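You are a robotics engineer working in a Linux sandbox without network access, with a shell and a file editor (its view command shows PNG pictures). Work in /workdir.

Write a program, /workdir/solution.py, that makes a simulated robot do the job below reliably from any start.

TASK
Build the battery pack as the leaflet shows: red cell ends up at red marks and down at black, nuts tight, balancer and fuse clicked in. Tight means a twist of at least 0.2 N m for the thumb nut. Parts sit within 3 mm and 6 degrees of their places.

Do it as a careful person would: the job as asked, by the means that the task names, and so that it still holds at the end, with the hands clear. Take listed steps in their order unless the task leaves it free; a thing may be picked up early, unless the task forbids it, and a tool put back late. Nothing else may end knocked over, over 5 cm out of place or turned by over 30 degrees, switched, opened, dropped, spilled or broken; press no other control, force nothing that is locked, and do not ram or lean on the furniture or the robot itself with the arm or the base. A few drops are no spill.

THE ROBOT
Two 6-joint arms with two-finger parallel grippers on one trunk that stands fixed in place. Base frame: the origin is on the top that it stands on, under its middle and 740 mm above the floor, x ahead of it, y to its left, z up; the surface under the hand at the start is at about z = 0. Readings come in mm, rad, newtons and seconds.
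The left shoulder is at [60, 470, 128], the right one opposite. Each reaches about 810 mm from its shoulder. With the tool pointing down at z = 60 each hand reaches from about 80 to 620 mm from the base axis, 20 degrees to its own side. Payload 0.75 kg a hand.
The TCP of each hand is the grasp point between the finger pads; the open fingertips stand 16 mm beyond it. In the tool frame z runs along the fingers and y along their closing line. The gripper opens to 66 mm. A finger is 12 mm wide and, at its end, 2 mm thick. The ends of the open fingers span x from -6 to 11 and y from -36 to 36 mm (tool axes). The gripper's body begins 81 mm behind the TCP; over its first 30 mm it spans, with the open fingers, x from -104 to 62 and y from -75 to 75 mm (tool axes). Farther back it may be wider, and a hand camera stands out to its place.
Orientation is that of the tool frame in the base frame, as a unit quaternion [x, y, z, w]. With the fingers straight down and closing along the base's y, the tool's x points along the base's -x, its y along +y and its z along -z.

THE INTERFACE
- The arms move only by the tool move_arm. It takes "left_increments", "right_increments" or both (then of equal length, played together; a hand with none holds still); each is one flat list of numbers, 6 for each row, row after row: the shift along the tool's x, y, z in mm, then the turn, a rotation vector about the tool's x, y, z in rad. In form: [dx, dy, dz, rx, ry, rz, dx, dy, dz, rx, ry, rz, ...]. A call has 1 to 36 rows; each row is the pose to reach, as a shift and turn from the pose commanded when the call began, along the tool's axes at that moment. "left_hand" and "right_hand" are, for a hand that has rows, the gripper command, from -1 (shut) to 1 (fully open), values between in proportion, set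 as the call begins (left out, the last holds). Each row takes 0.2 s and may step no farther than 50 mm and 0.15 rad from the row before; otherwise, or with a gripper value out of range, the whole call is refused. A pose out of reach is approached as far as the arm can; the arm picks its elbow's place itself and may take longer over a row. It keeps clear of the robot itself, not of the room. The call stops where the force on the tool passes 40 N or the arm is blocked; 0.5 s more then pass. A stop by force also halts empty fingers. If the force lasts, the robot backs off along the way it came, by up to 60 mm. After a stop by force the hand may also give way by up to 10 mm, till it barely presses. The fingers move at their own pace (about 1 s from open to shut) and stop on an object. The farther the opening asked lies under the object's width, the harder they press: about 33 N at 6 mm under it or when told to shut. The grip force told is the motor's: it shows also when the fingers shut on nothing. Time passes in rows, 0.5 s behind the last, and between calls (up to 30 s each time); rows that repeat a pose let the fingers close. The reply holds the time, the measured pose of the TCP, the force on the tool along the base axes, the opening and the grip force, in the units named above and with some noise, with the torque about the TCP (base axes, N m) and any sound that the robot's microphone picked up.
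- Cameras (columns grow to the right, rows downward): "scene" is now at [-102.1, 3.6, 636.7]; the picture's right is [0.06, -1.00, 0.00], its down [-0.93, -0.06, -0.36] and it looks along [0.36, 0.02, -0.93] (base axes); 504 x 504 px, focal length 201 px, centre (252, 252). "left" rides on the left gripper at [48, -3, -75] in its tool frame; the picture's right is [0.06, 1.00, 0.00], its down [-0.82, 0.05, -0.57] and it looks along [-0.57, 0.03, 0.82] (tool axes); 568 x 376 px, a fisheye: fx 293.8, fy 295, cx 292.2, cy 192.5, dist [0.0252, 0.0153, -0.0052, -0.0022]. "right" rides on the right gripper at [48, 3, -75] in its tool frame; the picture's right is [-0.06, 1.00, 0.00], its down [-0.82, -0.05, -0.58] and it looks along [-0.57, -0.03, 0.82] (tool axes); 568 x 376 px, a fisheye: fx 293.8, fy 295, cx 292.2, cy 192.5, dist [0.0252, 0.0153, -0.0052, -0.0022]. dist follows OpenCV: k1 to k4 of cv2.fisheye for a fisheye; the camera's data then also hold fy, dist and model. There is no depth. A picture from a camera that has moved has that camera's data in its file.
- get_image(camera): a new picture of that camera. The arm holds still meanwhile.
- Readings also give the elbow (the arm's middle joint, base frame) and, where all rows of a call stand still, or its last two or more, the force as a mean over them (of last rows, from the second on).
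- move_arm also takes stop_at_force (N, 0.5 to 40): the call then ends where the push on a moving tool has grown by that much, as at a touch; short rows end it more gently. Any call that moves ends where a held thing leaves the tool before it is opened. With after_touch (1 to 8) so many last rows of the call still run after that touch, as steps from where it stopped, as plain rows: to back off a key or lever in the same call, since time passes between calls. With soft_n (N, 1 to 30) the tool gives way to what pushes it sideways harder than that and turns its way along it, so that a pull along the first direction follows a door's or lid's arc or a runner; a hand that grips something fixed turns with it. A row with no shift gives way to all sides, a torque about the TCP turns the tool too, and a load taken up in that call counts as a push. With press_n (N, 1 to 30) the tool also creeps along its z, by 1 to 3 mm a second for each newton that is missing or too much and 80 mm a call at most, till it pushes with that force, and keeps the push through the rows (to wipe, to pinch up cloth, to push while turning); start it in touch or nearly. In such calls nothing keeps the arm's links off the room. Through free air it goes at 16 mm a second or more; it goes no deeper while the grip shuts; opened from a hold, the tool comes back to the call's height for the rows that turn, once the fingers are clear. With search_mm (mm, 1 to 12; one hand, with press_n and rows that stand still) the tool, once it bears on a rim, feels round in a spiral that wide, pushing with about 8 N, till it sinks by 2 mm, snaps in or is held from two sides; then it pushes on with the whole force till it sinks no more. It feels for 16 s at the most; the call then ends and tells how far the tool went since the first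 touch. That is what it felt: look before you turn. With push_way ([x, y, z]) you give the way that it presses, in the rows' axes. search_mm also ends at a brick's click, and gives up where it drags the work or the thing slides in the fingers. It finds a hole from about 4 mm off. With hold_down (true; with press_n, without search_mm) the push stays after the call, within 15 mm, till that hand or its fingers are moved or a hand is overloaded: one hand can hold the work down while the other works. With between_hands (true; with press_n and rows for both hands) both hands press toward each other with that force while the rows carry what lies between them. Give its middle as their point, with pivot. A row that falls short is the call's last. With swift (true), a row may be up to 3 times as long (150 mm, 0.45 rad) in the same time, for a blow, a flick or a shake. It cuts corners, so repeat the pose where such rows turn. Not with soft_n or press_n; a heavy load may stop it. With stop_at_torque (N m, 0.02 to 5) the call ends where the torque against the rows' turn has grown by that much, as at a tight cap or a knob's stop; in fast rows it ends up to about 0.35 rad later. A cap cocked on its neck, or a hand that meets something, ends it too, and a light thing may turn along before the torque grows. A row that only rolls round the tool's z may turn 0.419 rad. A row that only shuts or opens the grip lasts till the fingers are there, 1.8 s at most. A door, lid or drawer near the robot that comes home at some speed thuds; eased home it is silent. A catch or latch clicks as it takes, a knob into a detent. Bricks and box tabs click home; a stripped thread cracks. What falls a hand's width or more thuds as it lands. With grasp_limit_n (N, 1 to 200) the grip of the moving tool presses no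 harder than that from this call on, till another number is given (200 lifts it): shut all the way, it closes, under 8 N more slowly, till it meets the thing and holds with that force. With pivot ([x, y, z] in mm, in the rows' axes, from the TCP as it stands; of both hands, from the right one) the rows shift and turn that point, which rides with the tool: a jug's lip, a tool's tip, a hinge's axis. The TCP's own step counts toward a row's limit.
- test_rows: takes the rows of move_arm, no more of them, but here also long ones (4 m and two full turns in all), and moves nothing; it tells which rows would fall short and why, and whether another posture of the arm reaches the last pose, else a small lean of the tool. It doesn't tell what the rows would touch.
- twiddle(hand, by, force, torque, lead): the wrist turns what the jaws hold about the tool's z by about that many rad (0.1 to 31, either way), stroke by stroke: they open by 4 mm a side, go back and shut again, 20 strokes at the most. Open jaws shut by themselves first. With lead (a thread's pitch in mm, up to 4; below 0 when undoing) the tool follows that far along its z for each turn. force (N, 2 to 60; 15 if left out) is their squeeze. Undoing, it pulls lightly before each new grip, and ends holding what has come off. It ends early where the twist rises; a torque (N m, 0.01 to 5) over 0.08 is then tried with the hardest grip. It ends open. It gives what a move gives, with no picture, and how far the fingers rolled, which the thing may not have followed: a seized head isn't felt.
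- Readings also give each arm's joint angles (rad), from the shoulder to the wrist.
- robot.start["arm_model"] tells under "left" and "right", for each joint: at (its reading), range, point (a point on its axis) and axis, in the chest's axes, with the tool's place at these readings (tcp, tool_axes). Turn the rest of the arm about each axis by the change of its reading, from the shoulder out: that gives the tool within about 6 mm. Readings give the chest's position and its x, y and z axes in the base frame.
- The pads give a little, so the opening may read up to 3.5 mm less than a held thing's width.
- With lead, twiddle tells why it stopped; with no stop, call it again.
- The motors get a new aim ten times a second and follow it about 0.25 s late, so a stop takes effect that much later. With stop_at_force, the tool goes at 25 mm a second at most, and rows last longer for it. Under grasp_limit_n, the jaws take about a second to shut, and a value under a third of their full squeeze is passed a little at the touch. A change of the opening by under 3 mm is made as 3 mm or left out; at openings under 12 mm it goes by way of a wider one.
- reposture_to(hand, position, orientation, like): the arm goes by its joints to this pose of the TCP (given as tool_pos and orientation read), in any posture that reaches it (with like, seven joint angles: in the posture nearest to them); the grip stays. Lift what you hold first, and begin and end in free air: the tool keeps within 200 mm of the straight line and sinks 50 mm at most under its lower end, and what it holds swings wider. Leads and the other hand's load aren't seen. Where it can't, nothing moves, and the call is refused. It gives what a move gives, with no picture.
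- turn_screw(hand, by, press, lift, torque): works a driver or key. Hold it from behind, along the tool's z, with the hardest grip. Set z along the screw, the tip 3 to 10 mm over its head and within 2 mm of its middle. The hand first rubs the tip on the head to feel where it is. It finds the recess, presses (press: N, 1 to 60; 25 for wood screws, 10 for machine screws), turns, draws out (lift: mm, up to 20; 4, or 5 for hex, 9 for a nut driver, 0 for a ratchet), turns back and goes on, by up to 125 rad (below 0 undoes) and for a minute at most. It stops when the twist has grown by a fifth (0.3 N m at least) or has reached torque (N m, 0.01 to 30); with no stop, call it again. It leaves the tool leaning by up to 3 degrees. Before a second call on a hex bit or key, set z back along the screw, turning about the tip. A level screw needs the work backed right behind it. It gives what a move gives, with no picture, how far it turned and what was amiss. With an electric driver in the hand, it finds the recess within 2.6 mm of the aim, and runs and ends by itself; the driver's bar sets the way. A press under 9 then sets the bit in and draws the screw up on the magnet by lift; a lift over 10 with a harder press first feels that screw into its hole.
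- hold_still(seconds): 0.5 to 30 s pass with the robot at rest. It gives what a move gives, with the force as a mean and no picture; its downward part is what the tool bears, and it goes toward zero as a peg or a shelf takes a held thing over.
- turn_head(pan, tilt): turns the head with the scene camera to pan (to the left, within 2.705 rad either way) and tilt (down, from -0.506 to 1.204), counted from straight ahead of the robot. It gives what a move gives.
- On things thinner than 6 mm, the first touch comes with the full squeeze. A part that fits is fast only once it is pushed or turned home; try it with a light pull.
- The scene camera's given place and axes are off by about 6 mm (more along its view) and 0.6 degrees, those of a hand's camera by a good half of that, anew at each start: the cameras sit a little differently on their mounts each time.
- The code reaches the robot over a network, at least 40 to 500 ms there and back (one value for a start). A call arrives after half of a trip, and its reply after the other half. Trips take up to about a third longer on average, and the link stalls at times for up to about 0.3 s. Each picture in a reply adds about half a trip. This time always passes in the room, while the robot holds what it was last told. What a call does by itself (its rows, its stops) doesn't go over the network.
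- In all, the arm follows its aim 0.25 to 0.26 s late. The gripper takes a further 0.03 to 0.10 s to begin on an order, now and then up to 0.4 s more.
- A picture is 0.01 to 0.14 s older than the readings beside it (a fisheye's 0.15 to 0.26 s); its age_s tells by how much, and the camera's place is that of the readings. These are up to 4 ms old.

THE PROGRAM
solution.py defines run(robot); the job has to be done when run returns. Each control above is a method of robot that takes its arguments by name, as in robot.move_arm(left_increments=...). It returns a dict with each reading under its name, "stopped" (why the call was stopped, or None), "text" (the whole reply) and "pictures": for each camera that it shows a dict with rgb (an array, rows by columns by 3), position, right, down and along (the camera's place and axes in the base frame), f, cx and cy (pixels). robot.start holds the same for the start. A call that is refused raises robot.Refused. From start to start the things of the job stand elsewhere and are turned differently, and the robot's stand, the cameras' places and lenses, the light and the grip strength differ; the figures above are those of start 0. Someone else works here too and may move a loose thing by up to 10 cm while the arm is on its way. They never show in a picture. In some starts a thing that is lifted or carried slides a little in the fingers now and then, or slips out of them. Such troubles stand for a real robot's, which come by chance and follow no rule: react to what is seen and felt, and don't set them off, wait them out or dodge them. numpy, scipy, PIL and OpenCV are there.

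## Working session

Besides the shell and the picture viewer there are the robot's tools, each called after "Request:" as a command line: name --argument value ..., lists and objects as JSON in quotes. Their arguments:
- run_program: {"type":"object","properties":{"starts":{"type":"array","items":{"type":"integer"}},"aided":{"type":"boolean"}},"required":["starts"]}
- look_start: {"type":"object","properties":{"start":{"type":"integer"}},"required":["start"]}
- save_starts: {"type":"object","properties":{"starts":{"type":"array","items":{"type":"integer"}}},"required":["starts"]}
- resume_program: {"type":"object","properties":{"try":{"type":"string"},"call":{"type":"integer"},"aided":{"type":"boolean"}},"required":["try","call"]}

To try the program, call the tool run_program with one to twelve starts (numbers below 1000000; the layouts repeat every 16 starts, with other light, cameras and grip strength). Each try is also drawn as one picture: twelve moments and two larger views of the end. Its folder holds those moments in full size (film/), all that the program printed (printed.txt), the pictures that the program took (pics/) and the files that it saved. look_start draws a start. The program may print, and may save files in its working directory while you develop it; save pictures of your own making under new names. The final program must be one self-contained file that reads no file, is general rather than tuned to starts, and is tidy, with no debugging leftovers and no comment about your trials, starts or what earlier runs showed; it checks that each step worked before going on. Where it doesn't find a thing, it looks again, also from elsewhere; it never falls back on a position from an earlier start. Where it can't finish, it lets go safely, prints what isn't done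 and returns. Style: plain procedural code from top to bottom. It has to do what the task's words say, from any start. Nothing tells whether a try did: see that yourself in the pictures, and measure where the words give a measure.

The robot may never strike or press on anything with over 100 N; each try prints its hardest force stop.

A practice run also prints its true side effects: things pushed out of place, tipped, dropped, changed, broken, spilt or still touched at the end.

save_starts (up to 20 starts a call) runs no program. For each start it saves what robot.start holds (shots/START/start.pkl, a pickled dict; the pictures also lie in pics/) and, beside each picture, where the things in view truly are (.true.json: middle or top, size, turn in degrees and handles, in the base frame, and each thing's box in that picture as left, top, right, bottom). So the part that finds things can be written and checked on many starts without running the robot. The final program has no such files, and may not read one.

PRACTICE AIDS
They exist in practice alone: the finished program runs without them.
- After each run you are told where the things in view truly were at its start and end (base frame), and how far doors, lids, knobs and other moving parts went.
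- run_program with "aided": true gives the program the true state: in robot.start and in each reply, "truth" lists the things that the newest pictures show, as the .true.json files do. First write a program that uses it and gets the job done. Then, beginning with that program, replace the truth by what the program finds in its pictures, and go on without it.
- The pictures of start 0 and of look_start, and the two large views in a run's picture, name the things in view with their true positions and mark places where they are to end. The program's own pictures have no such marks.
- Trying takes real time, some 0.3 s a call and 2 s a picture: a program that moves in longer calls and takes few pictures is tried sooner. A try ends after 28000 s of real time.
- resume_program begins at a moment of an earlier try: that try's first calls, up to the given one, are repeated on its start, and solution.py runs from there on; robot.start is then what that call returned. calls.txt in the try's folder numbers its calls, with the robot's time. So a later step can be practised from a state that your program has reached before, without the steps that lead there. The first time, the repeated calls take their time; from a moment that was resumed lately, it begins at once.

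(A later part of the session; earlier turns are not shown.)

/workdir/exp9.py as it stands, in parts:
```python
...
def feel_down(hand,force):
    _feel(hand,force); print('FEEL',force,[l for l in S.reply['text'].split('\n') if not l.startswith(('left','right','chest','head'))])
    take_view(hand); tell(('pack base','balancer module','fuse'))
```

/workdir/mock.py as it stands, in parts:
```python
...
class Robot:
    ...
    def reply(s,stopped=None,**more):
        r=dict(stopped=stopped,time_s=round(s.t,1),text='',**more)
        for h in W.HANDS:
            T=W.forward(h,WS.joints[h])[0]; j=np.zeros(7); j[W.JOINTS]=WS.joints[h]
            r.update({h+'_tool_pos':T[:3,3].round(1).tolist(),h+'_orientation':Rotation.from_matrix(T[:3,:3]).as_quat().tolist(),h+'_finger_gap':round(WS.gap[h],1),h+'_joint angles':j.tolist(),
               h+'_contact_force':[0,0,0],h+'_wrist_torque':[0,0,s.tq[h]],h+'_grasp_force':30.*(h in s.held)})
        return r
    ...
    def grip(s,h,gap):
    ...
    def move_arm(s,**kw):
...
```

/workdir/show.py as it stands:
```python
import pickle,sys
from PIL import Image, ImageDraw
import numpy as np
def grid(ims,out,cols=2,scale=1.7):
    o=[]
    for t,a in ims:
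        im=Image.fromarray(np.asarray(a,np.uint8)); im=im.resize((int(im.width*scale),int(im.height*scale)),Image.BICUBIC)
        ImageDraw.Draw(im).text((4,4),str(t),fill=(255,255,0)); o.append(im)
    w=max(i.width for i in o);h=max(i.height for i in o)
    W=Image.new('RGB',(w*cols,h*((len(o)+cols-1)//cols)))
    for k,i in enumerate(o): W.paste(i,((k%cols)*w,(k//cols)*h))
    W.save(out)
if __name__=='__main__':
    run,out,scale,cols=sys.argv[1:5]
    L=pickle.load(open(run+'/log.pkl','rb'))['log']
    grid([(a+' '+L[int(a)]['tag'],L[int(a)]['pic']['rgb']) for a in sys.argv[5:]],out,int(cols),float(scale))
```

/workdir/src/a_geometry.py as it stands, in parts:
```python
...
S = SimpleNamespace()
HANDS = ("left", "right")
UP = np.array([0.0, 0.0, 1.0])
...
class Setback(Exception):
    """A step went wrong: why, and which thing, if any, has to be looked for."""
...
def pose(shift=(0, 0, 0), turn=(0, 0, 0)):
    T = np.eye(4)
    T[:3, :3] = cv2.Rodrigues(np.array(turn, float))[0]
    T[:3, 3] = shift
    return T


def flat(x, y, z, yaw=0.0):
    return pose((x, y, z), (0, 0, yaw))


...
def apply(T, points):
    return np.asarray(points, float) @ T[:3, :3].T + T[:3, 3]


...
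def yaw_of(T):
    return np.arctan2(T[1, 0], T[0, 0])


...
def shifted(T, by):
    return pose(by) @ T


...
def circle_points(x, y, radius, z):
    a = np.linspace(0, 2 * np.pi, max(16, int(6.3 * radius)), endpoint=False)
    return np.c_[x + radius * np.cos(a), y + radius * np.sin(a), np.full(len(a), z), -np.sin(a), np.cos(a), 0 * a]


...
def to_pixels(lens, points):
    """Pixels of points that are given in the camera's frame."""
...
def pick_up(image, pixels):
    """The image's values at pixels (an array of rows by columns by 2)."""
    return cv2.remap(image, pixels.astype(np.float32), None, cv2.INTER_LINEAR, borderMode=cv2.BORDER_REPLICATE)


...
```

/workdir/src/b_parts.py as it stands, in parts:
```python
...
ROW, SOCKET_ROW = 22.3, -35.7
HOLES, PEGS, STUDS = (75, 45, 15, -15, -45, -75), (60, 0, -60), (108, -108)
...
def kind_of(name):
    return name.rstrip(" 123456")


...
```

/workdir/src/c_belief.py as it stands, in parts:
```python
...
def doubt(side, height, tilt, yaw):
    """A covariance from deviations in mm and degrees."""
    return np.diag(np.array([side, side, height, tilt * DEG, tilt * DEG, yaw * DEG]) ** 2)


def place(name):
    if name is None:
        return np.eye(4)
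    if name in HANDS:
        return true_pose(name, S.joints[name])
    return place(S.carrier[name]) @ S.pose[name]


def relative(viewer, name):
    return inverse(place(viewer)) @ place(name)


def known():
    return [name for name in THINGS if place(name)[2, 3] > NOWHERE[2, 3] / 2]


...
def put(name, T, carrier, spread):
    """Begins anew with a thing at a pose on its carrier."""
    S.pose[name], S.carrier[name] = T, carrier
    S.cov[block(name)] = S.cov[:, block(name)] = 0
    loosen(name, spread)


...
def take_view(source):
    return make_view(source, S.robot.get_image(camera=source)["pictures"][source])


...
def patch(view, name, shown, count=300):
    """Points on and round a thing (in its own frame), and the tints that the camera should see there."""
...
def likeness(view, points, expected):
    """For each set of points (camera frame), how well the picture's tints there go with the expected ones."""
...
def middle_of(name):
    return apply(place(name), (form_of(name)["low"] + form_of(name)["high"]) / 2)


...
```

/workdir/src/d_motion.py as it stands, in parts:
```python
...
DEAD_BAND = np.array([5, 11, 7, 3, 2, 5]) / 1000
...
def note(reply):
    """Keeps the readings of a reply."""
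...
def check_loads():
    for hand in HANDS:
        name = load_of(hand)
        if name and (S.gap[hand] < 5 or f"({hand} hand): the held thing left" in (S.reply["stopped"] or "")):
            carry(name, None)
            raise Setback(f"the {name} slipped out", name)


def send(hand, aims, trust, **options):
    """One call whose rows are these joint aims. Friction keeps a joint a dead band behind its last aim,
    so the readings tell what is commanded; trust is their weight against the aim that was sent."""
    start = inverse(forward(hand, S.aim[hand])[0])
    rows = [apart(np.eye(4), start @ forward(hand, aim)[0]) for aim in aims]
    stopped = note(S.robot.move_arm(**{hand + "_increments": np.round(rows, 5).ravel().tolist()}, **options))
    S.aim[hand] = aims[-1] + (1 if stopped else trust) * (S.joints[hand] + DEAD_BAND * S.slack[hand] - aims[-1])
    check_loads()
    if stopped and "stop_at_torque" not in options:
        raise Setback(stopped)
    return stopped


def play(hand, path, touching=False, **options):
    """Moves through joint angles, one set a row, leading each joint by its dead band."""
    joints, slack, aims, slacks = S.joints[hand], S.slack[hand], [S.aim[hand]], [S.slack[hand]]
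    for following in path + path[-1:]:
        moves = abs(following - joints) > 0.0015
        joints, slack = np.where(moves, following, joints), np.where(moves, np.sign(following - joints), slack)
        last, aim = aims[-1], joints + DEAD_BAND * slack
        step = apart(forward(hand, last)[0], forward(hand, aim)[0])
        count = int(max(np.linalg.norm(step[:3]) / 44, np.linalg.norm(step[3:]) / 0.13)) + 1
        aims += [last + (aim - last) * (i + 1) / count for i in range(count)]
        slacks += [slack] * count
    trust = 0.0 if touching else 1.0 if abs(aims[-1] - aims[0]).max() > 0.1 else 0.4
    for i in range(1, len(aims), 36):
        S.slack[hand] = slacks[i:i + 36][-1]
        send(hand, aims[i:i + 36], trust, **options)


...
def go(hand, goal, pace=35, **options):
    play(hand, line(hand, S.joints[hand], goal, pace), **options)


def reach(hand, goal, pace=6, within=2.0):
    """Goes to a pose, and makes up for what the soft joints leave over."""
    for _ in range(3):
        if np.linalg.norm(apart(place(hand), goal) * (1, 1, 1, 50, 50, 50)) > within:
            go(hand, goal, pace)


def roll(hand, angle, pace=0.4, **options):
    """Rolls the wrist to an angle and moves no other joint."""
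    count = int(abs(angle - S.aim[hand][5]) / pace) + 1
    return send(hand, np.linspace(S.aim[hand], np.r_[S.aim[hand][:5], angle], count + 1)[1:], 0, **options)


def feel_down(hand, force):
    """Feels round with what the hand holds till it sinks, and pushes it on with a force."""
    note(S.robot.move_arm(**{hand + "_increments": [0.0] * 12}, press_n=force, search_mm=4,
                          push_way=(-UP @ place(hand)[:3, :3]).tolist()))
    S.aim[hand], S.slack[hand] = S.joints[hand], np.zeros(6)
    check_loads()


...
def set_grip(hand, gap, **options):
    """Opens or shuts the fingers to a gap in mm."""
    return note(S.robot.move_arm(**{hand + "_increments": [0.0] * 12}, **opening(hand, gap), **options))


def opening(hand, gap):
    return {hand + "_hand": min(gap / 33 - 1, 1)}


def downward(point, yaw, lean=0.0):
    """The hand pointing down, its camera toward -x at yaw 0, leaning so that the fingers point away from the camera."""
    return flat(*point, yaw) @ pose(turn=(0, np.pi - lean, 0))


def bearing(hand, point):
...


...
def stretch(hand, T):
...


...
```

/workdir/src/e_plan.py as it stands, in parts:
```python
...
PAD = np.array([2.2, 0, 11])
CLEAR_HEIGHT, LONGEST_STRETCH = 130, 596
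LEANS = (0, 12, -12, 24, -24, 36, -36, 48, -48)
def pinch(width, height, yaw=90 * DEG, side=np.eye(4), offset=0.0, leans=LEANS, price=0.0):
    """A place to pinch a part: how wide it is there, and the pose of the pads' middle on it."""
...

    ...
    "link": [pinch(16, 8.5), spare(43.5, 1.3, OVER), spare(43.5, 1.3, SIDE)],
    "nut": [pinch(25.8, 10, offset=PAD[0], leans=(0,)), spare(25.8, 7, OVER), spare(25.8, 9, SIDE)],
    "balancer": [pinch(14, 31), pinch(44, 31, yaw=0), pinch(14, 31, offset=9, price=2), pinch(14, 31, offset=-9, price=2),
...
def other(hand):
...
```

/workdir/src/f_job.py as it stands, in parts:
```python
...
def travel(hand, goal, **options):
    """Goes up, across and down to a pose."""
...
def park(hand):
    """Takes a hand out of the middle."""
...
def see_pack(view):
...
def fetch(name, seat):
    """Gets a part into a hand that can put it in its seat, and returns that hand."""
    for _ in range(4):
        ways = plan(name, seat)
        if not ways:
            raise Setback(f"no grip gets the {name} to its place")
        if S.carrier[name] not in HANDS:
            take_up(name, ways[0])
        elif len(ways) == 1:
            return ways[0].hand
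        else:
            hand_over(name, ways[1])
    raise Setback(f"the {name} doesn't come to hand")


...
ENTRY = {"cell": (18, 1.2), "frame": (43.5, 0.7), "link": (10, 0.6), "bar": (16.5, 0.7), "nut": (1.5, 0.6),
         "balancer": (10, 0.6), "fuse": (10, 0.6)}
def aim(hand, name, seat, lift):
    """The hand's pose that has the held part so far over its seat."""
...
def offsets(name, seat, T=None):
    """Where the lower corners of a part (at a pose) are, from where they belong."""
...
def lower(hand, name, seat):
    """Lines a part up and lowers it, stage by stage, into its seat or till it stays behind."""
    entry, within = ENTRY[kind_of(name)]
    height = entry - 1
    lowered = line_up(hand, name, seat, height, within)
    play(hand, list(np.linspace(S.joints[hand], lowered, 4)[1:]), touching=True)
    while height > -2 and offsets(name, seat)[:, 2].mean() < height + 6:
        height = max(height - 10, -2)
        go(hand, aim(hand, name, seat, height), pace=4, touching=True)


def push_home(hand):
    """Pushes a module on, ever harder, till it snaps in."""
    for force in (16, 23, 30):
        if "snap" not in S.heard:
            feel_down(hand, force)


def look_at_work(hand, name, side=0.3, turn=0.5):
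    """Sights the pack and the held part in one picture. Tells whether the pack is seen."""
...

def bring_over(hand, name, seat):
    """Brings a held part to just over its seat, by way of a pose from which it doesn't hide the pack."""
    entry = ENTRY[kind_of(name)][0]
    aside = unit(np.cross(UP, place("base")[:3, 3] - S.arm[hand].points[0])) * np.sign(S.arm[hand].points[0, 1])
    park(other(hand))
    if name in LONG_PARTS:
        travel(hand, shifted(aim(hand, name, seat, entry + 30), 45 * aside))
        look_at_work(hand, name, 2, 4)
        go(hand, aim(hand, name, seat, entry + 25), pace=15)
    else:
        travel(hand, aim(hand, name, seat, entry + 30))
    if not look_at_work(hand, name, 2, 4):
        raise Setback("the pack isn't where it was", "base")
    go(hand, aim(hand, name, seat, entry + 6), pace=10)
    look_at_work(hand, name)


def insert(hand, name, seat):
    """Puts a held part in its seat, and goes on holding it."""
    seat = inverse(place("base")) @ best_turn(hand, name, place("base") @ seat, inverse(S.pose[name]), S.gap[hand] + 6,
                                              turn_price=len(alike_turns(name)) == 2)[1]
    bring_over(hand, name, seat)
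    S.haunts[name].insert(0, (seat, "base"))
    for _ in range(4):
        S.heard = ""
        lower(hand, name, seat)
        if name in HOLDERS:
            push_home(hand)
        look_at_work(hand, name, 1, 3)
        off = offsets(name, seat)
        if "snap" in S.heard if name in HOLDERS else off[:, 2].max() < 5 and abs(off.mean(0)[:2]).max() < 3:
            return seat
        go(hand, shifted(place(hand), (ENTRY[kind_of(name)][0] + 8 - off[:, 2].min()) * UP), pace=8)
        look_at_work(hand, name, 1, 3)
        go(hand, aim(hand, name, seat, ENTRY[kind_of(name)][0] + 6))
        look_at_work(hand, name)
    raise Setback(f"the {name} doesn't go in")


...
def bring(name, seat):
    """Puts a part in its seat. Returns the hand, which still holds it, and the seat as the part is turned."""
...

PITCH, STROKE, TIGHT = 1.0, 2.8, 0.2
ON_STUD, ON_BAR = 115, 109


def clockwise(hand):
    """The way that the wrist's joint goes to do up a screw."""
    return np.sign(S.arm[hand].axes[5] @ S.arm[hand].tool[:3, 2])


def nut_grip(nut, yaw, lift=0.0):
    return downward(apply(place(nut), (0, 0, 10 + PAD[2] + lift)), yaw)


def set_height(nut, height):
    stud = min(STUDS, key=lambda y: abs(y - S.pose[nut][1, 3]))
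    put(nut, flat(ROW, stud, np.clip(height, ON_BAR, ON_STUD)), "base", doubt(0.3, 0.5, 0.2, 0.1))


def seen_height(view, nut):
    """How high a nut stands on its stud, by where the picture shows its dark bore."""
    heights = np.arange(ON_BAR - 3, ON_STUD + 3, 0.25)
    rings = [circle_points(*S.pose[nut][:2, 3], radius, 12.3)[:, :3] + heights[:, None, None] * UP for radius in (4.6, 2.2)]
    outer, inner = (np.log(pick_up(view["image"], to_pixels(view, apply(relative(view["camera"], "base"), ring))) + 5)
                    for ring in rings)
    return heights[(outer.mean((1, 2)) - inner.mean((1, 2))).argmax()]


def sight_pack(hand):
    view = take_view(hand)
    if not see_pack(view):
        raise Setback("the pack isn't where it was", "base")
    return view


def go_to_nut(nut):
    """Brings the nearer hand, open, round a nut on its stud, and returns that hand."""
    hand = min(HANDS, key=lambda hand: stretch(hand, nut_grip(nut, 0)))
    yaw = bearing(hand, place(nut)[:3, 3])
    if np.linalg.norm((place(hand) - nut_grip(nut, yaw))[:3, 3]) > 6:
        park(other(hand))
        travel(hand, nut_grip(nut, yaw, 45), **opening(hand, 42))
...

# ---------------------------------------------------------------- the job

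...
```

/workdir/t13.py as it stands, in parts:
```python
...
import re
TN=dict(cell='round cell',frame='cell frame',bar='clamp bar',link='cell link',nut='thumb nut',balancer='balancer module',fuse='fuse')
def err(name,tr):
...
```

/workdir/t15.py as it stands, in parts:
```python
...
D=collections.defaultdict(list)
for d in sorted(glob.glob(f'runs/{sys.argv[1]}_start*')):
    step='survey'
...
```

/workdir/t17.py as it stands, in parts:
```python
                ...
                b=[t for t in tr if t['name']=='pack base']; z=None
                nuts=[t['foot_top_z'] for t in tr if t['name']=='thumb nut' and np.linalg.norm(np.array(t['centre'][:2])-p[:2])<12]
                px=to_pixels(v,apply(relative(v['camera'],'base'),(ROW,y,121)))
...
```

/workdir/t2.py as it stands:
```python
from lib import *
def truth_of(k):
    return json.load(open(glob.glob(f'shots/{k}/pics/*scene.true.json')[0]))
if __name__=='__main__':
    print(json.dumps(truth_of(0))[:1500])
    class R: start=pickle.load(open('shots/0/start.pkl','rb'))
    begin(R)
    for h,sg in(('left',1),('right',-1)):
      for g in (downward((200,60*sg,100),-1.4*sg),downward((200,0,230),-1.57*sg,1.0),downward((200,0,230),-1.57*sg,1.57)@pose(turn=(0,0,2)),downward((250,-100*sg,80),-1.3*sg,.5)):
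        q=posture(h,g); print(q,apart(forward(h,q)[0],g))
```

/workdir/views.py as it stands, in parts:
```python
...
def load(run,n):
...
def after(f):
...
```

View /workdir/v/out.png

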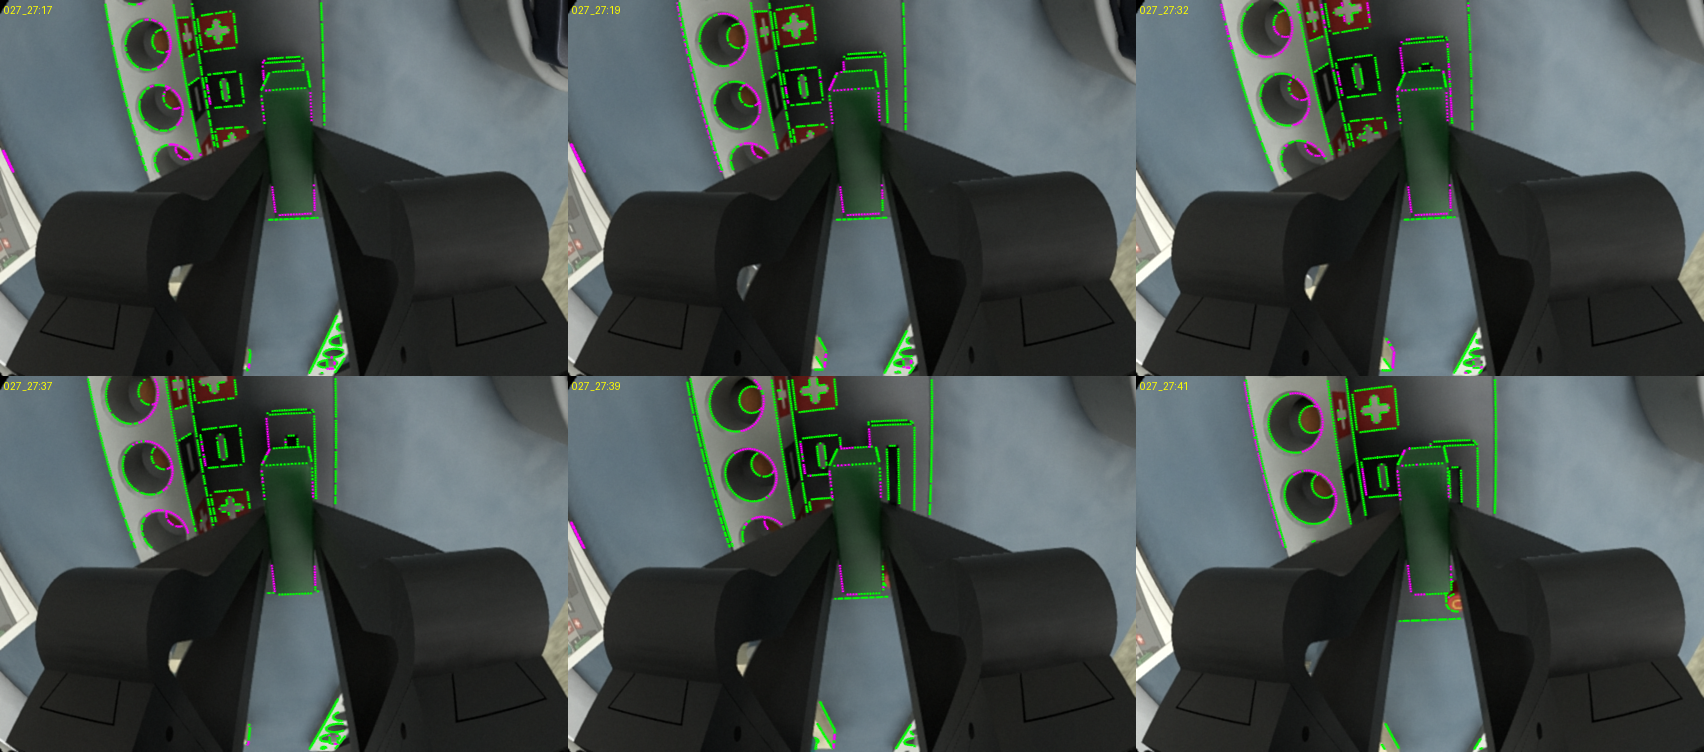

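```bash
cd /workdir; grep -h -E "press_n" runs/027_start*/printed.txt | sed -E "s/'search_mm.*\]\} t=/t=/" | cut -c1-330
```

```text
   [29] move r r2 {'press_n': 16, t=101.3 p=[171.2, 106.5, 55.1] F=[-1.8, -8.2, -2.4] gap=12.8 stopped in row 2 (right hand): it sank and bears again, or is held from two sides; the commanded pose is now the measured one the right tool went since the first touch: [0.4, -0.2, -8.4] heard: snap stopped in row 2 (right hand): it sa
   [50] move r r2 {'press_n': 16, t=142.5 p=[175.5, -2.2, 48.2] F=[1.3, 3.4, 1.7] gap=10.8 stopped in row 2 (right hand): it sank and bears again, or is held from two sides; the commanded pose is now the measured one the right tool went since the first touch: [-0.7, -2.3, -7.7] stopped in row 2 (right hand): it sank and bears ag
   [52] move r r2 {'press_n': 23, t=150.8 p=[175.2, -1.6, 46.3] F=[-0.9, 2.0, -0.4] gap=10.8 stopped in row 2 (right hand): it sank and bears again, or is held from two sides; the commanded pose is now the measured one the right tool went since the first touch: [-0.2, 1.0, -1.9] heard: snap stopped in row 2 (right hand): it sank
   [28] move l r2 {'press_n': 16, t=99.9 p=[170.1, 153.5, 60.1] F=[-0.9, -2.9, -2.0] gap=12.9 stopped in row 2 (left hand): it sank and bears again, or is held from two sides; the commanded pose is now the measured one the left tool went since the first touch: [-0.8, 1.2, -4.8] heard: snap stopped in row 2 (left hand): it sank a
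   [52] move r r2 {'press_n': 16, t=156.9 p=[158.4, 49.4, 47.8] F=[2.8, 11.7, 3.4] gap=10.8 stopped in row 2 (right hand): it sank and bears again, or is held from two sides; the commanded pose is now the measured one the right tool went since the first touch: [-0.3, -3.0, -8.1] stopped in row 2 (right hand): it sank and bears a
   [54] move r r2 {'press_n': 23, t=163.1 p=[158.3, 51.1, 45.6] F=[0.2, -0.2, -1.0] gap=10.8 stopped in row 2 (right hand): it sank and bears again, or is held from two sides; the commanded pose is now the measured one the right tool went since the first touch: [0.1, 1.7, -2.4] heard: snap stopped in row 2 (right hand): it sank 
   [27] move r r2 {'press_n': 16, t=99.1 p=[184.1, 93.9, 58.0] F=[-2.6, -8.9, -3.6] gap=12.9 stopped in row 2 (right hand): it sank and bears again, or is held from two sides; the commanded pose is now the measured one the right tool went since the first touch: [0.4, 1.3, -5.6] stopped in row 2 (right hand): it sank and bears ag
   [29] move r r2 {'press_n': 23, t=112.6 p=[184.1, 92.0, 53.0] F=[-1.2, -7.2, -2.1] gap=12.9 stopped in row 2 (right hand): it sank and bears again, or is held from two sides; the commanded pose is now the measured one the right tool went since the first touch: [-0.4, -1.9, -4.7] heard: snap stopped in row 2 (right hand): it sa
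   [51] move r r2 {'press_n': 16, t=160.2 p=[182.8, -11.0, 51.5] F=[1.4, 3.2, 2.4] gap=10.9 stopped in row 2 (right hand): it sank and bears again, or is held from two sides; the commanded pose is now the measured one the right tool went since the first touch: [-0.5, -0.7, -6.6] stopped in row 2 (right hand): it sank and bears a
   [53] move r r2 {'press_n': 23, t=174.5 p=[182.4, -10.2, 46.4] F=[1.7, 4.1, 2.7] gap=10.9 stopped in row 2 (right hand): it sank and bears again, or is held from two sides; the commanded pose is now the measured one the right tool went since the first touch: [-0.5, 0.8, -4.6] heard: snap stopped in row 2 (right hand): it sank 
   [31] move r r2 {'press_n': 16, t=107.5 p=[146.7, 69.9, 68.0] F=[1.8, 5.1, 11.1] gap=12.9  the right tool went since the first touch: [0.9, 0.8, -0.1]
   [33] move r r2 {'press_n': 23, t=124.5 p=[147.0, 70.5, 68.1] F=[0.7, 10.0, 10.9] gap=12.9  the right tool went since the first touch: [0.3, 0.7, 0.0]
   [35] move r r2 {'press_n': 30, t=141.4 p=[147.3, 71.5, 68.0] F=[-5.2, -11.9, 5.6] gap=12.9  the right tool went since the first touch: [0.1, 0.8, 0.0]
   [52] move r r2 {'press_n': 16, t=174.2 p=[149.5, 73.6, 67.7] F=[1.6, 12.5, 12.3] gap=12.9  the right tool went since the first touch: [1.0, 5.2, -0.4]
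   [54] move r r2 {'press_n': 23, t=191.2 p=[150.5, 74.4, 67.9] F=[2.8, 13.5, 12.2] gap=12.9  the right tool went since the first touch: [0.8, 0.8, -0.1]
   [56] move r r2 {'press_n': 30, t=208.1 p=[151.3, 74.9, 67.9] F=[0.5, 1.8, 7.4] gap=12.9  the right tool went since the first touch: [1.0, 0.7, 0.0]
   [69] move r r2 {'press_n': 16, t=228.1 p=[145.7, 62.9, 57.5] F=[-0.7, -4.6, -1.5] gap=12.9 stopped in row 2 (right hand): it sank and bears again, or is held from two sides; the commanded pose is now the measured one the right tool went since the first touch: [0.8, -3.6, -10.1] heard: snap stopped in row 2 (right hand): it sa
   [96] move r r2 {'press_n': 16, t=272.2 p=[136.6, -45.7, 53.5] F=[-0.1, 2.8, -0.7] gap=10.8 stopped in row 2 (right hand): it sank and bears again, or is held from two sides; the commanded pose is now the measured one the right tool went since the first touch: [-2.3, 0.2, -7.3] stopped in row 2 (right hand): it sank and bears 
   [98] move r r2 {'press_n': 23, t=287.2 p=[136.3, -45.5, 49.3] F=[0.3, 3.0, 1.4] gap=10.8 stopped in row 2 (right hand): it sank and bears again, or is held from two sides; the commanded pose is now the measured one the right tool went since the first touch: [-0.3, 0.3, -4.3] heard: snap stopped in row 2 (right hand): it sank 
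```

```bash
cd /workdir; cp -r src src_old5; python3 - <<'EOF'
import re
p='src/f_job.py'; s=open(p).read()
def rep(a,b,cnt=1):
    global s
    assert s.count(a)>=1,a
    s=s.replace(a,b) if cnt==0 else s.replace(a,b,cnt)
rep('''    play(hand, list(np.linspace(S.joints[hand], lowered, 4)[1:]), touching=True)
    while height > -2 and offsets(name, seat)[:, 2].mean() < height + 6:
        height = max(height - 10, -2)
        go(hand, aim(hand, name, seat, height), pace=4, touching=True)
''','''    for trust in (0, 1, 1):
        if offsets(name, seat)[:, 2].mean() > height + 3.5 * trust:
            retrust(hand, trust)
            play(hand, list(np.linspace(S.joints[hand], lowered, 4)[1:]), touching=True)
    while height > -2 and offsets(name, seat)[:, 2].mean() < height + 6:
        height = max(height - 10, -2)
        go(hand, aim(hand, name, seat, height), pace=4, touching=True)
''')
rep('''    """Pushes a module on, ever harder, till it snaps in."""
    for force in (16, 23, 30):
        if "snap" not in S.heard:
            feel_down(hand, force)
''','''    """Feels a module into its slot and pushes it on, ever harder, till it snaps in."""
    if "snap" not in S.heard and feel_down(hand, 16):
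        for force in (23, 30):
            if "snap" not in S.heard:
                feel_down(hand, force)
''')
rep('''    bring_over(hand, name, seat)
    S.haunts[name].insert(0, (seat, "base"))
    for _ in range(4):
        S.heard = ""
''','''    for _ in range(4):
        bring_over(hand, name, seat)
        S.heard, S.haunts[name][1:] = "", [(seat, "base")]
''')
rep('''        look_at_work(hand, name, 1, 3)
        go(hand, aim(hand, name, seat, ENTRY[kind_of(name)][0] + 6))
        look_at_work(hand, name)
    raise''','''    raise''')
a=s.index('PITCH, STROKE, TIGHT'); b=s.index('# ---------------------------------------------------------------- the job')
s=s[:a]+'''PITCH, STROKE, TIGHT = 1.0, 2.8, 0.2
ON_STUD, ON_BAR = 115, 109


def clockwise(hand):
    """The way that the wrist's joint goes to do up a screw."""
    return np.sign(S.arm[hand].axes[5] @ S.arm[hand].tool[:3, 2])


def nut_grip(nut, yaw, lift=0.0):
    return downward(apply(place(nut), (0, 0, NUT_WAIST + PAD[2] + lift)), yaw)


def set_height(nut, height):
    stud = min(STUDS, key=lambda y: abs(y - S.pose[nut][1, 3]))
    put(nut, flat(ROW, stud, np.clip(height, ON_BAR, ON_STUD)), "base", doubt(0.3, 0.5, 0.2, 0.1))


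def seen_height(view, nut):
    """How high a nut stands on its stud, by where the picture shows its dark bore."""
    heights = np.arange(ON_BAR - 3, ON_STUD + 3, 0.25)
    rings = [circle_points(*S.pose[nut][:2, 3], radius, 12.3)[:, :3] + heights[:, None, None] * UP for radius in (4.6, 2.2)]
    outer, inner = (np.log(pick_up(view["image"], to_pixels(view, apply(relative(view["camera"], "base"), ring))) + 5)
                    for ring in rings)
    contrast = outer.mean((1, 2)) - inner.mean((1, 2))
    if contrast.max() < 0.35:
        raise Setback(f"the {nut} isn't on its stud", nut)
    return heights[contrast.argmax()]


def go_to_nut(nut):
    """Brings the nearer hand, open, round a nut on its stud, and returns that hand."""
    hand = min(HANDS, key=lambda hand: stretch(hand, nut_grip(nut, 0)))
    yaw = bearing(hand, place(nut)[:3, 3])
    park(other(hand))
    travel(hand, nut_grip(nut, yaw, 45), **opening(hand, 42))
    for lift in (15, 15):
        view = take_view(hand)
        if not see_pack(view):
            raise Setback("the pack isn't where it was", "base")
        reach(hand, nut_grip(nut, yaw, lift), pace=10)
    height = seen_height(view, nut)
    set_height(nut, np.clip(S.pose[nut][2, 3], height - 2.5, height + 2.5))
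    reach(hand, nut_grip(nut, yaw))
    return hand


def leave_nut(hand):
    set_grip(hand, 42)
    go(hand, shifted(place(hand), 45 * UP), pace=12)


def room_to_turn(hand):
    return STROKE - clockwise(hand) * S.aim[hand][5]


def grip_nut(hand, nut, room):
    """Opens the hand, rolls it back if it has less room to turn than that, and grips the nut anew.
    The wrist takes up its friction first, so that whatever twist then grows is the nut's."""
    set_grip(hand, 42)
    if room_to_turn(hand) < room:
        roll(hand, -clockwise(hand) * STROKE)
    reach(hand, nut_grip(nut, yaw_of(place(hand)) + np.pi), within=2.5)
    roll(hand, S.aim[hand][5] + 0.04 * clockwise(hand))
    S.friction[hand].append(S.reply[hand + "_wrist_torque"][2])
    set_grip(hand, 0)


def turn_nut(hand, nut, angle, pace, twist):
    """Turns the gripped nut by an angle, or as far as the wrist goes. Tells whether the twist grew so far."""
    before, stopped = S.joints[hand][5], None
    if 22.5 < S.gap[hand] < 28:
        stopped = roll(hand, S.aim[hand][5] + clockwise(hand) * min(angle, room_to_turn(hand)), pace, stop_at_torque=twist)
    if not 22.5 < S.gap[hand] < 28:
        leave_nut(hand)
        raise Setback(f"the fingers are off the {nut}")
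    set_height(nut, S.pose[nut][2, 3] - abs(S.joints[hand][5] - before) / (2 * np.pi) * PITCH)
    return bool(stopped)


def screw_on(nut, seat):
    """Starts a nut on its stud, under a light push, and runs it down to just over the bar."""
    if S.carrier[nut] == "base" and np.linalg.norm((S.pose[nut] - seat)[:2, 3]) < 3.5:
        set_height(nut, S.pose[nut][2, 3])
        hand = go_to_nut(nut)
    else:
        hand, _ = bring(nut, seat)
        go(hand, aim(hand, nut, seat, -6), pace=4, touching=True)
        put(nut, seat, "base", 0)
        turn_nut(hand, nut, 2 * np.pi, 0.3, 0.45)
    for _ in range(12):
        to_go = (S.pose[nut][2, 3] - ON_BAR - 0.4) / PITCH * 2 * np.pi
        if to_go < 0.5:
            S.built[nut] = S.pose[nut]
            return leave_nut(hand)
        grip_nut(hand, nut, to_go)
        turn_nut(hand, nut, to_go, 0.4, 0.15)
    leave_nut(hand)
    raise Setback(f"the {nut} doesn't run down")


def turn_till_tight(hand, nut):
    """Turns a nut on in short steps till the twist has stopped the wrist twice, or has long been felt.
    A stop goes by the twist's growth in one step, so a step after any strain begins from a new grip."""
    strained, stops, bites = True, 0, 0
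    for _ in range(60):
        if strained or room_to_turn(hand) < 0.35:
            grip_nut(hand, nut, 2.0)
            gripped_at = place(hand)[:2, 3]
        stopped = turn_nut(hand, nut, 0.35, 0.07, TIGHT)
        bit = S.reply[hand + "_wrist_torque"][2] - np.mean(S.friction[hand]) > TIGHT
        strained = stopped or bit or np.linalg.norm(place(hand)[:2, 3] - gripped_at) > 2.5
        stops, bites = stops + stopped, bites + bit
        if stops == 2 or bites == 8:
            return True
    return False


def tighten(nut):
    """Does a nut up till it is tight, and then a little more."""
    set_height(nut, S.pose[nut][2, 3])
    hand = go_to_nut(nut)
    tight = turn_till_tight(hand, nut)
    for _ in range(4 * tight):
        grip_nut(hand, nut, 2.0)
        if turn_nut(hand, nut, 0.35, 0.07, 1.7 * TIGHT):
            break
    leave_nut(hand)
    if not tight:
        raise Setback(f"the {nut} doesn't come tight")


'''+s[b:]
open(p,'w').write(s)

p='src/d_motion.py'; s=open(p).read()
rep('''    """Feels round with what the hand holds till it sinks, and pushes it on with a force."""
    note(S.robot.move_arm(**{hand + "_increments": [0.0] * 12}, press_n=force, search_mm=4,
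                          push_way=(-UP @ place(hand)[:3, :3]).tolist()))
    S.aim[hand], S.slack[hand] = S.joints[hand], np.zeros(6)
    check_loads()
''','''    """Feels round with what the hand holds till it sinks, and pushes it on with a force. Tells whether it sank."""
    stopped = note(S.robot.move_arm(**{hand + "_increments": [0.0] * 12}, press_n=force, search_mm=4,
                                    push_way=(-UP @ place(hand)[:3, :3]).tolist()))
    S.aim[hand], S.slack[hand] = S.joints[hand], np.zeros(6)
    check_loads()
    return bool(stopped)
''')
rep('''def send(hand, aims, trust, **options):
    """One call whose rows are these joint aims. Friction keeps a joint a dead band behind its last aim,
    so the readings tell what is commanded; trust is their weight against the aim that was sent."""
''','''def retrust(hand, trust):
    """Friction keeps a joint a dead band behind its last aim, so the readings tell what is commanded;
    trust is their weight against the aim that was sent."""
    S.aim[hand] = S.aim[hand] + trust * (S.joints[hand] + DEAD_BAND * S.slack[hand] - S.aim[hand])


def send(hand, aims, trust, **options):
    """One call whose rows are these joint aims."""
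''')
rep('''    S.aim[hand] = aims[-1] + (1 if stopped else trust) * (S.joints[hand] + DEAD_BAND * S.slack[hand] - aims[-1])
''','''    S.aim[hand] = aims[-1]
    retrust(hand, 1 if stopped else trust)
''')
rep("1.0 if abs(aims[-1] - aims[0]).max() > 0.1 else 0.4","1.0 if np.ptp(aims, axis=0).max() > 0.1 else 0.4")
open(p,'w').write(s)
p='src/e_plan.py'; s=open(p).read()
rep("CLEAR_HEIGHT, LONGEST_STRETCH = 130, 596","CLEAR_HEIGHT, LONGEST_STRETCH, NUT_WAIST = 130, 596, 8.5")
rep('pinch(25.8, 10, offset=PAD[0], leans=(0,))','pinch(25.8, NUT_WAIST, offset=PAD[0], leans=(0,))')
open(p,'w').write(s)
EOF
grep -n "haunts" src/*.py
```

```text
src/c_belief.py:328:    S.heard, S.haunts, S.built, S.friction = "", {}, {}, {hand: [] for hand in HANDS}
src/f_job.py:150:    for T, carrier in S.haunts.get(name, []):
src/f_job.py:213:    S.haunts[name] = [(S.pose[name], S.carrier[name])]
src/f_job.py:222:    S.haunts[name] = [(S.pose[name], S.carrier[name])]
src/f_job.py:353:        S.heard, S.haunts[name][1:] = "", [(seat, "base")]
```

```bash
cd /workdir; cat lib.py | head -50; for s in 16 19 20 22 24 25 26 21 18 27; do echo "== $s"; grep -E 'FIND .* True|^Setback' runs/026_start$s/printed.txt | awk '/Setback/{f=1} f' | cut -c1-110 | head -14; done
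```

```text
import glob,pickle,sys,time,json,os
for _p in sorted(glob.glob('/workdir/src/[a-y]_*.py')): exec(compile(open(_p).read(),_p,'exec'))
from show import grid as sheet
np.set_printoptions(precision=2,suppress=True,linewidth=200)
def overlay(view,rgb,names=None,sc=2):
    im=cv2.resize(np.uint8(rgb),None,fx=sc,fy=sc,interpolation=cv2.INTER_CUBIC); cam=view['camera']
    for n in names or known():
        e,st=visible_edges(view,place(cam),form_of(n),place(n),scenery())
        if not len(e): continue
        px,nr,_=edge_pixels(view,relative(cam,n),e); o,w=nearest_edges(view,px,nr,st,2)
        for u,ok in zip(px,(w>.4)&(abs(o)<1)): cv2.circle(im,(int((u[0]+.5)*sc*16-8),int((u[1]+.5)*sc*16-8)),9,(0,255,0) if ok else (255,0,255),-1,cv2.LINE_AA,4)
    return im
== 16
Setback: the fingers slid off the nut 2
Setback: the fingers missed the nut 2
   <443> FIND nut 2 True [214.5  24.4  22.6] (3.5s)
Setback: no grip gets the nut 2 to its place
Setback: no grip gets the nut 2 to its place
Setback: no grip gets the nut 2 to its place
Setback: no grip gets the nut 2 to its place
Setback: no grip gets the nut 2 to its place
Setback: no grip gets the nut 2 to its place
== 19
Setback: the fingers missed the nut 2
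   <405> FIND nut 2 True [160.3  85.8  21.4] (3.0s)
Setback: no grip gets the nut 2 to its place
Setback: no grip gets the nut 2 to its place
Setback: no grip gets the nut 2 to its place
Setback: no grip gets the nut 2 to its place
Setback: no grip gets the nut 2 to its place
Setback: no grip gets the nut 2 to its place
Setback: no grip gets the nut 2 to its place
== 20
Setback: the fingers missed the nut 1
   <427> FIND nut 1 True [171.6 -62.5  22.5] (6.8s)
Setback: no grip gets the nut 1 to its place
Setback: no grip gets the nut 1 to its place
Setback: no grip gets the nut 1 to its place
Setback: no grip gets the nut 1 to its place
Setback: no grip gets the nut 1 to its place
Setback: no grip gets the nut 1 to its place
Setback: no grip gets the nut 1 to its place
== 22
Setback: the fingers missed the nut 2
   <673> FIND nut 2 True [190.4  -9.5  21.4] (3.3s)
Setback: the fingers missed the nut 2
   <705> FIND nut 2 True [189.5  17.6  21.4] (2.9s)
Setback: the fingers missed the nut 2
   <785> FIND nut 2 True [ 227.1 -140.2   20.9] (2.4s)
Setback: the balancer doesn't go in
Setback: stopped in row 2 (right hand): the force on the tool passed its limit at 40 N (the readings are from 
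Setback: stopped in row 2 (right hand): the force on the tool passed its limit at 47 N (the readings are from 
Setback: the balancer isn't seen in the other hand
Setback: stopped in row 2 (right hand): the force on the tool passed its limit at 40 N (the readings are from 
Setback: stopped in row 2 (right hand): the force on the tool passed its limit at 44 N (the readings are from 
Setback: stopped in row 2 (right hand): the force on the tool passed its limit at 40 N (the readings are from 
Setback: the balancer isn't seen in the other hand
== 24
Setback: the fingers missed the nut 2
   <428> FIND nut 2 True [ 253.  -169.8   12.9] (9.4s)
Setback: no grip gets the nut 2 to its place
Setback: no grip gets the nut 2 to its place
Setback: no grip gets the nut 2 to its place
Setback: no grip gets the nut 2 to its place
Setback: no grip gets the nut 2 to its place
Setback: no grip gets the nut 2 to its place
Setback: no grip gets the nut 2 to its place
== 25
Setback: the frame slipped out
   <171> FIND frame True [ -5.1 165.6   0. ] (1.7s)
Setback: the fingers missed the nut 2
   <442> FIND nut 2 True [ 326.6 -362.5   20.9] (1.3s)
Setback: no grip gets the nut 2 to its place
Setback: no grip gets the nut 2 to its place
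Setback: no grip gets the nut 2 to its place
Setback: no grip gets the nut 2 to its place
Setback: no grip gets the nut 2 to its place
Setback: no grip gets the nut 2 to its place
Setback: no grip gets the nut 2 to its place
== 26
Setback: the fingers missed the nut 2
   <671> FIND nut 2 True [219.  -52.9  21.4] (2.5s)
Setback: the fingers missed the nut 2
   <813> FIND nut 2 True [ 320.1 -166.7   20.9] (2.1s)
Setback: the balancer doesn't go in
Setback: the balancer doesn't go in
Setback: stopped in row 2 (right hand): the force on the tool passed its limit at 41 N (the readings are from 
Setback: stopped in row 2 (right hand): the force on the tool passed its limit at 47 N (the readings are from 
Setback: the balancer doesn't go in
Setback: the balancer doesn't go in
Setback: the balancer doesn't go in
Setback: the balancer doesn't go in
== 21
Setback: the link 2 isn't where it was
   <191> FIND link 2 True [ 254.7 -202.5    7.8] (3.4s)
Setback: no grip gets the link 2 to its place
Setback: no grip gets the link 2 to its place
Setback: no grip gets the link 2 to its place
Setback: no grip gets the link 2 to its place
Setback: no grip gets the link 2 to its place
Setback: no grip gets the link 2 to its place
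Setback: no grip gets the link 2 to its place
== 18
Setback: no grip gets the link 3 to its place
Setback: no grip gets the link 3 to its place
Setback: no grip gets the link 3 to its place
Setback: no grip gets the link 3 to its place
Setback: no grip gets the link 3 to its place
Setback: no grip gets the link 3 to its place
Setback: no grip gets the link 3 to its place
Setback: no grip gets the link 3 to its place
== 27
Setback: the link 3 isn't where it was
Setback: the link 3 isn't where it was
Setback: the link 3 isn't where it was
Setback: the link 3 isn't where it was
Setback: the link 3 isn't where it was
Setback: the link 3 isn't where it was
Setback: the link 3 isn't where it was
   <311> FIND link 3 True [ 200.6 -328.6   22. ] (5.6s)
Setback: the link 3 isn't where it was
```

```bash
cd /workdir; cat > t18.py <<'EOF'
# tint likeness of accepted fits, with the distance from the nearest true thing of that kind
from views import *
import re,collections
TN={'nut':'thumb nut','link':'cell link','cell':'round cell','balancer':'balancer module','fuse':'fuse'}
D=collections.defaultdict(list)
for d in sorted(glob.glob(f'runs/{sys.argv[1]}_start*')):
    seen=collections.defaultdict(dict)
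    for m in re.finditer(r'<(\d+)> ([a-z]+(?: \d)?): ([\d.]+) +step',open(d+'/printed.txt').read()):
        if kind_of(m[2]) in TN: seen[int(m[1])][m[2]]=float(m[3])
    for n,names in seen.items():
        f,source,pic,v=load(d,n); after(f); tr=pickle.load(open(f,'rb'))[3]
        for name,share in names.items():
            if S.carrier[name] in HANDS or name not in known(): continue
            pts,col=patch(v,name,known()); l=likeness(v,apply(relative(v['camera'],name),pts)[None],col)[0]
            err=min([np.linalg.norm(np.array(t['centre'])-middle_of(name)) for t in tr if t['name']==TN[kind_of(name)]]+[999])
            far=np.linalg.norm(relative(v['camera'],name)[:3,3])>200
            D[kind_of(name),S.carrier[name],'far' if far else 'near',err<14].append((round(l,2),share,d[-2:]+':'+str(n)))
for k in sorted(D,key=str):
    v=sorted(D[k]); print(k,len(v),'med',v[len(v)//2][0],v[:4] if k[-1] else v[-8:])
EOF
export OMP_NUM_THREADS=1; time python3 t18.py 026 2>&1 | sed 's/np.float[0-9]*//g; s/np.//g'
```

```text
('balancer', 'base', 'far', True_) 2 med 0.75 [((0.63), 0.8, '23:665'), ((0.75), 0.87, '17:652')]
('balancer', 'base', 'near', True_) 2 med 0.78 [((0.68), 0.81, '23:618'), ((0.78), 0.77, '17:621')]
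('balancer', 'parts tray', 'far', True_) 11 med 0.68 [((0.63), 0.64, '27:2'), ((0.65), 0.74, '22:2'), ((0.65), 0.93, '26:2'), ((0.66), 0.83, '25:2')]
('balancer', 'parts tray', 'near', True_) 8 med 0.73 [((0.67), 0.89, '22:874'), ((0.7), 0.84, '22:876'), ((0.73), 0.79, '23:594'), ((0.73), 0.87, '23:592')]
('cell', 'base', 'far', True_) 1 med 0.75 [((0.75), 0.84, '25:27')]
('cell', 'base', 'near', True_) 71 med 0.73 [((0.48), 0.71, '16:146'), ((0.51), 0.8, '22:147'), ((0.52), 0.78, '25:157'), ((0.53), 0.79, '18:165')]
('cell', 'cell tray', 'far', True_) 119 med 0.67 [((0.42), 0.61, '23:4'), ((0.43), 0.63, '25:4'), ((0.44), 0.69, '25:4'), ((0.44), 0.7, '24:4')]
('cell', 'cell tray', 'near', True_) 97 med 0.69 [((0.47), 0.8, '27:73'), ((0.48), 0.81, '24:80'), ((0.5), 0.57, '16:75'), ((0.51), 0.55, '16:95')]
('fuse', 'base', 'far', True_) 2 med 0.7 [((0.7), 0.64, '17:652'), ((0.7), 0.67, '23:665')]
('fuse', 'base', 'near', True_) 2 med 0.79 [((0.73), 0.83, '23:662'), ((0.79), 0.92, '17:649')]
('fuse', 'parts tray', 'far', True_) 11 med 0.75 [((0.68), 0.59, '19:2'), ((0.72), 0.69, '16:2'), ((0.72), 0.98, '24:2'), ((0.73), 0.94, '22:2')]
('fuse', 'parts tray', 'near', True_) 4 med 0.8 [((0.76), 0.9, '17:626'), ((0.77), 0.8, '23:622'), ((0.8), 0.87, '23:620'), ((0.81), 0.58, '17:624')]
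('link', 'base', 'near', True_) 31 med 0.74 [((0.7), 0.7, '19:263'), ((0.7), 0.81, '16:241'), ((0.7), 0.85, '16:221'), ((0.71), 0.64, '19:239')]
('link', 'parts tray', 'far', True_) 44 med 0.68 [((0.5), 0.58, '17:2'), ((0.51), 0.63, '17:2'), ((0.53), 0.66, '27:6'), ((0.58), 0.61, '23:2')]
('link', 'parts tray', 'near', True_) 66 med 0.73 [((0.55), 0.51, '27:313'), ((0.57), 0.51, '27:289'), ((0.58), 0.5, '27:283'), ((0.62), 0.6, '27:277')]
('nut', 'base', 'far', False_) 6 med 0.75 [((0.73), 0.7, '22:705'), ((0.74), 0.6, '26:671'), ((0.74), 0.67, '20:427'), ((0.75), 0.56, '22:673'), ((0.8), 0.75, '19:405'), ((0.82), 0.61, '16:443')]
('nut', 'base', 'near', True_) 27 med 0.71 [((0.66), 0.58, '16:312'), ((0.67), 0.68, '20:318'), ((0.69), 0.52, '17:295'), ((0.69), 0.52, '24:332')]
('nut', 'parts tray', 'far', False_) 3 med 0.5 [((0.4), 0.58, '26:813'), ((0.5), 0.62, '25:442'), ((0.6), 0.56, '22:785')]
('nut', 'parts tray', 'far', True_) 24 med 0.71 [((0.52), 0.59, '18:2'), ((0.6), 0.7, '23:2'), ((0.63), 0.83, '21:2'), ((0.64), 0.82, '19:2')]
('nut', 'parts tray', 'near', True_) 36 med 0.74 [((0.62), 0.63, '16:293'), ((0.63), 0.71, '19:373'), ((0.66), 0.75, '16:291'), ((0.68), 0.63, '19:292')]
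('nut', None, 'far', False_) 1 med 0.67 [((0.67), 0.84, '24:428')]
real	0m27.655s
user	0m22.206s
sys	0m4.011s
```

```bash
cd /workdir; cat t3.py t14.py; grep -E "EVENT|FIND.*True|Setback|Stopped" /tmp/q2.txt /tmp/q3.txt /tmp/q4.txt | cut -c1-160
```

```text
from lib import *
from t2 import truth_of
KN={'pack base':'base','cell frame':'frame','clamp bar':'bar','balancer module':'balancer','fuse':'fuse','round cell':'cell','cell link':'link','thumb nut':'nut','cell carrier':'cell tray','pack parts board':'parts tray'}
def setup(k):
    class R: start=pickle.load(open(f'shots/{k}/start.pkl','rb'))
    begin(R); cnt={}
    for t in truth_of(k)['things']:
        if t['name'] not in KN: continue
        kind=KN[t['name']]; cnt[kind]=cnt.get(kind,0)+1; n=kind+(f' {cnt[kind]}' if kind in('cell','link','nut') else '')
        T=flat(*t['centre'][:2],t['foot_top_z'][0],(t['yaw']+90)*DEG)
        if t['tilt']>90: T=flat(0,0,70)@T@OVER
        put(n,T,None,0)
    view=make_view('scene',R.start['pictures']['scene'])
    keep={n:S.pose[n] for n in THINGS[4:]}
    for n in ('parts tray','cell tray'):
        if n not in known():
            for m in keep: S.pose[m]=NOWHERE
            if n=='cell tray':
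                for cell, hole in zip(CELLS, TRAY_HOLES): put(cell, flat(*hole, 5), "cell tray", 0)
            find(view,n,rests_of(n),TABLE_SPOTS,least=.5)
            for m in keep: put(m,keep[m],None,0)
            T=place(n); yaw=yaw_of(T)
            if n=='cell tray': S.pose[n]=flat(*np.mean([keep[c][:2,3] for c in CELLS],0),0,yaw)
            else: yaw=yaw_of(keep['fuse']); S.pose[n]=flat(*keep['fuse'][:2,3],0,yaw)@flat(-42,-12,0)
    find(view, "leaflet", rests_of("leaflet"), grid(flat(380, 0, 0), 100, 260, 15), least=0.5)
if __name__=='__main__':
  for k in map(int,sys.argv[1:]):
    setup(k); t=time.time(); out=[]
    for kind,seat in STEPS:
        if seat is None: continue
        n=next_part(kind,seat); ways=plan(n,seat); s=kind[:3]+':'
        if not ways:
            grip=grips_of(n)[0]
            on_bar = [apply(place("base"), (ROW, y, ON_BAR)) for y in range(-60, 61, 20) if "bar" in S.built]
            for spot in sorted([*on_bar, *free_spots()], key=lambda spot: abs(spot[1]) - 2 * spot[2])[:150]:
                T = flat(*spot, np.pi / 2)
                if all(best_turn(hand, n, T, grip.hand, grip.width + 16)[0] < 4 for hand in HANDS): 
                    put(n,T,None,0); s+=f'relay({spot[0]:.0f},{spot[1]:.0f},{spot[2]:.0f})'; ways=plan(n,seat); break
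        s+='>'.join(f"{w.hand[0]}{w.grip.width:.0f}/{w.grip.price:.0f}" for w in ways) if ways else 'NONE'
        out.append(s); put(n,seat,'base',0); S.built[n]=seat
    print(k,'leaflet' in known(),' '.join(out),round(time.time()-t,1),flush=True)
from views import *
def state(path):
    vars(S).update(pickle.load(open(path,'rb'))[1])
state('runs/026_start18/mark_8.pkl')
for n in LINKS: print(n,S.carrier[n],place(n)[:3,3],np.degrees(turn_of(place(n))))
name='link 3'; seat=STEPS[9][1]
for g in grips_of(name)[:9]:
    for hand in HANDS:
        print(hand,round(g.price,1),'pick',best_turn(hand,name,place(name),g.hand,g.width+16)[0],'place',best_turn(hand,name,place('base')@seat,g.hand,g.width+6)[0],[round(clearance(place('base')@seat@t@g.hand,g.width+6,name),2) for t in alike_turns(name)],[round(clearance(place(name)@t@g.hand,g.width+16,name),2) for t in alike_turns(name)])
/tmp/q2.txt:EVENT drop:link:20:10:8:25 [ 143.2 -204.    22.1]
/tmp/q2.txt:Setback: the link 1 slipped out
/tmp/q2.txt:   <14> FIND link 1 True [ 142.9 -204.1   22.2] (3.2s)
/tmp/q2.txt:EVENT drop:link:-120:40:0:47 [  25.3 -171.2    7.9]
/tmp/q2.txt:Setback: the link 1 slipped out
/tmp/q2.txt:   <29> FIND link 1 True [  25.9 -171.9    7.9] (5.8s)
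/tmp/q2.txt:Setback: no grip gets the link 1 to its place
/tmp/q2.txt:Setback: no grip gets the link 1 to its place
/tmp/q2.txt:Setback: no grip gets the link 1 to its place
/tmp/q2.txt:Setback: no grip gets the link 1 to its place
/tmp/q2.txt:Setback: no grip gets the link 1 to its place
/tmp/q2.txt:Setback: no grip gets the link 1 to its place
/tmp/q2.txt:Stopped: no grip gets the link 1 to its place. Not done: link, link, link
/tmp/q3.txt:EVENT drop:balancer:-30:10:8:45 [ 257.6 -190.8   15. ]
/tmp/q3.txt:Setback: the balancer slipped out
/tmp/q3.txt:   <14> FIND balancer True [ 257.7 -190.8   15. ] (4.5s)
/tmp/q3.txt:Setback: no grip gets the balancer to its place
/tmp/q3.txt:Setback: no grip gets the balancer to its place
/tmp/q3.txt:Setback: no grip gets the balancer to its place
/tmp/q3.txt:Setback: no grip gets the balancer to its place
/tmp/q3.txt:Setback: no grip gets the balancer to its place
/tmp/q3.txt:Setback: no grip gets the balancer to its place
/tmp/q3.txt:Setback: no grip gets the balancer to its place
/tmp/q3.txt:Stopped: no grip gets the balancer to its place. Not done: balancer, fuse
/tmp/q4.txt:EVENT move:frame:-40:70:0:0
/tmp/q4.txt:Setback: the frame isn't where it was
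/tmp/q4.txt:   <7> FIND frame True [-55.7 295.2   0. ] (2.4s)
/tmp/q4.txt:EVENT move:base:30:-60:0:40
/tmp/q4.txt:Setback: the pack isn't where it was
/tmp/q4.txt:   <23> FIND base True [234.2  66.2  -0.1] (5.0s)
/tmp/q4.txt:Setback: the link 1 isn't where it was
/tmp/q4.txt:Setback: the link 1 isn't where it was
/tmp/q4.txt:Setback: the pack isn't where it was
/tmp/q4.txt:   <66> FIND base True [236.3  72.5  -0. ] (24.8s)
/tmp/q4.txt:Setback: the pack isn't where it was
/tmp/q4.txt:   <70> FIND base True [236.3  72.5  -0. ] (14.3s)
/tmp/q4.txt:Setback: the pack isn't where it was
/tmp/q4.txt:   <74> FIND base True [236.3  72.3  -0. ] (11.8s)
/tmp/q4.txt:Setback: the pack isn't where it was
/tmp/q4.txt:   <78> FIND base True [236.3  72.1  -0. ] (8.8s)
/tmp/q4.txt:Setback: the pack isn't where it was
/tmp/q4.txt:   <82> FIND base True [236.4  72.3  -0. ] (4.8s)
/tmp/q4.txt:Setback: the pack isn't where it was
/tmp/q4.txt:Stopped: the pack isn't where it was. Not done: link
```

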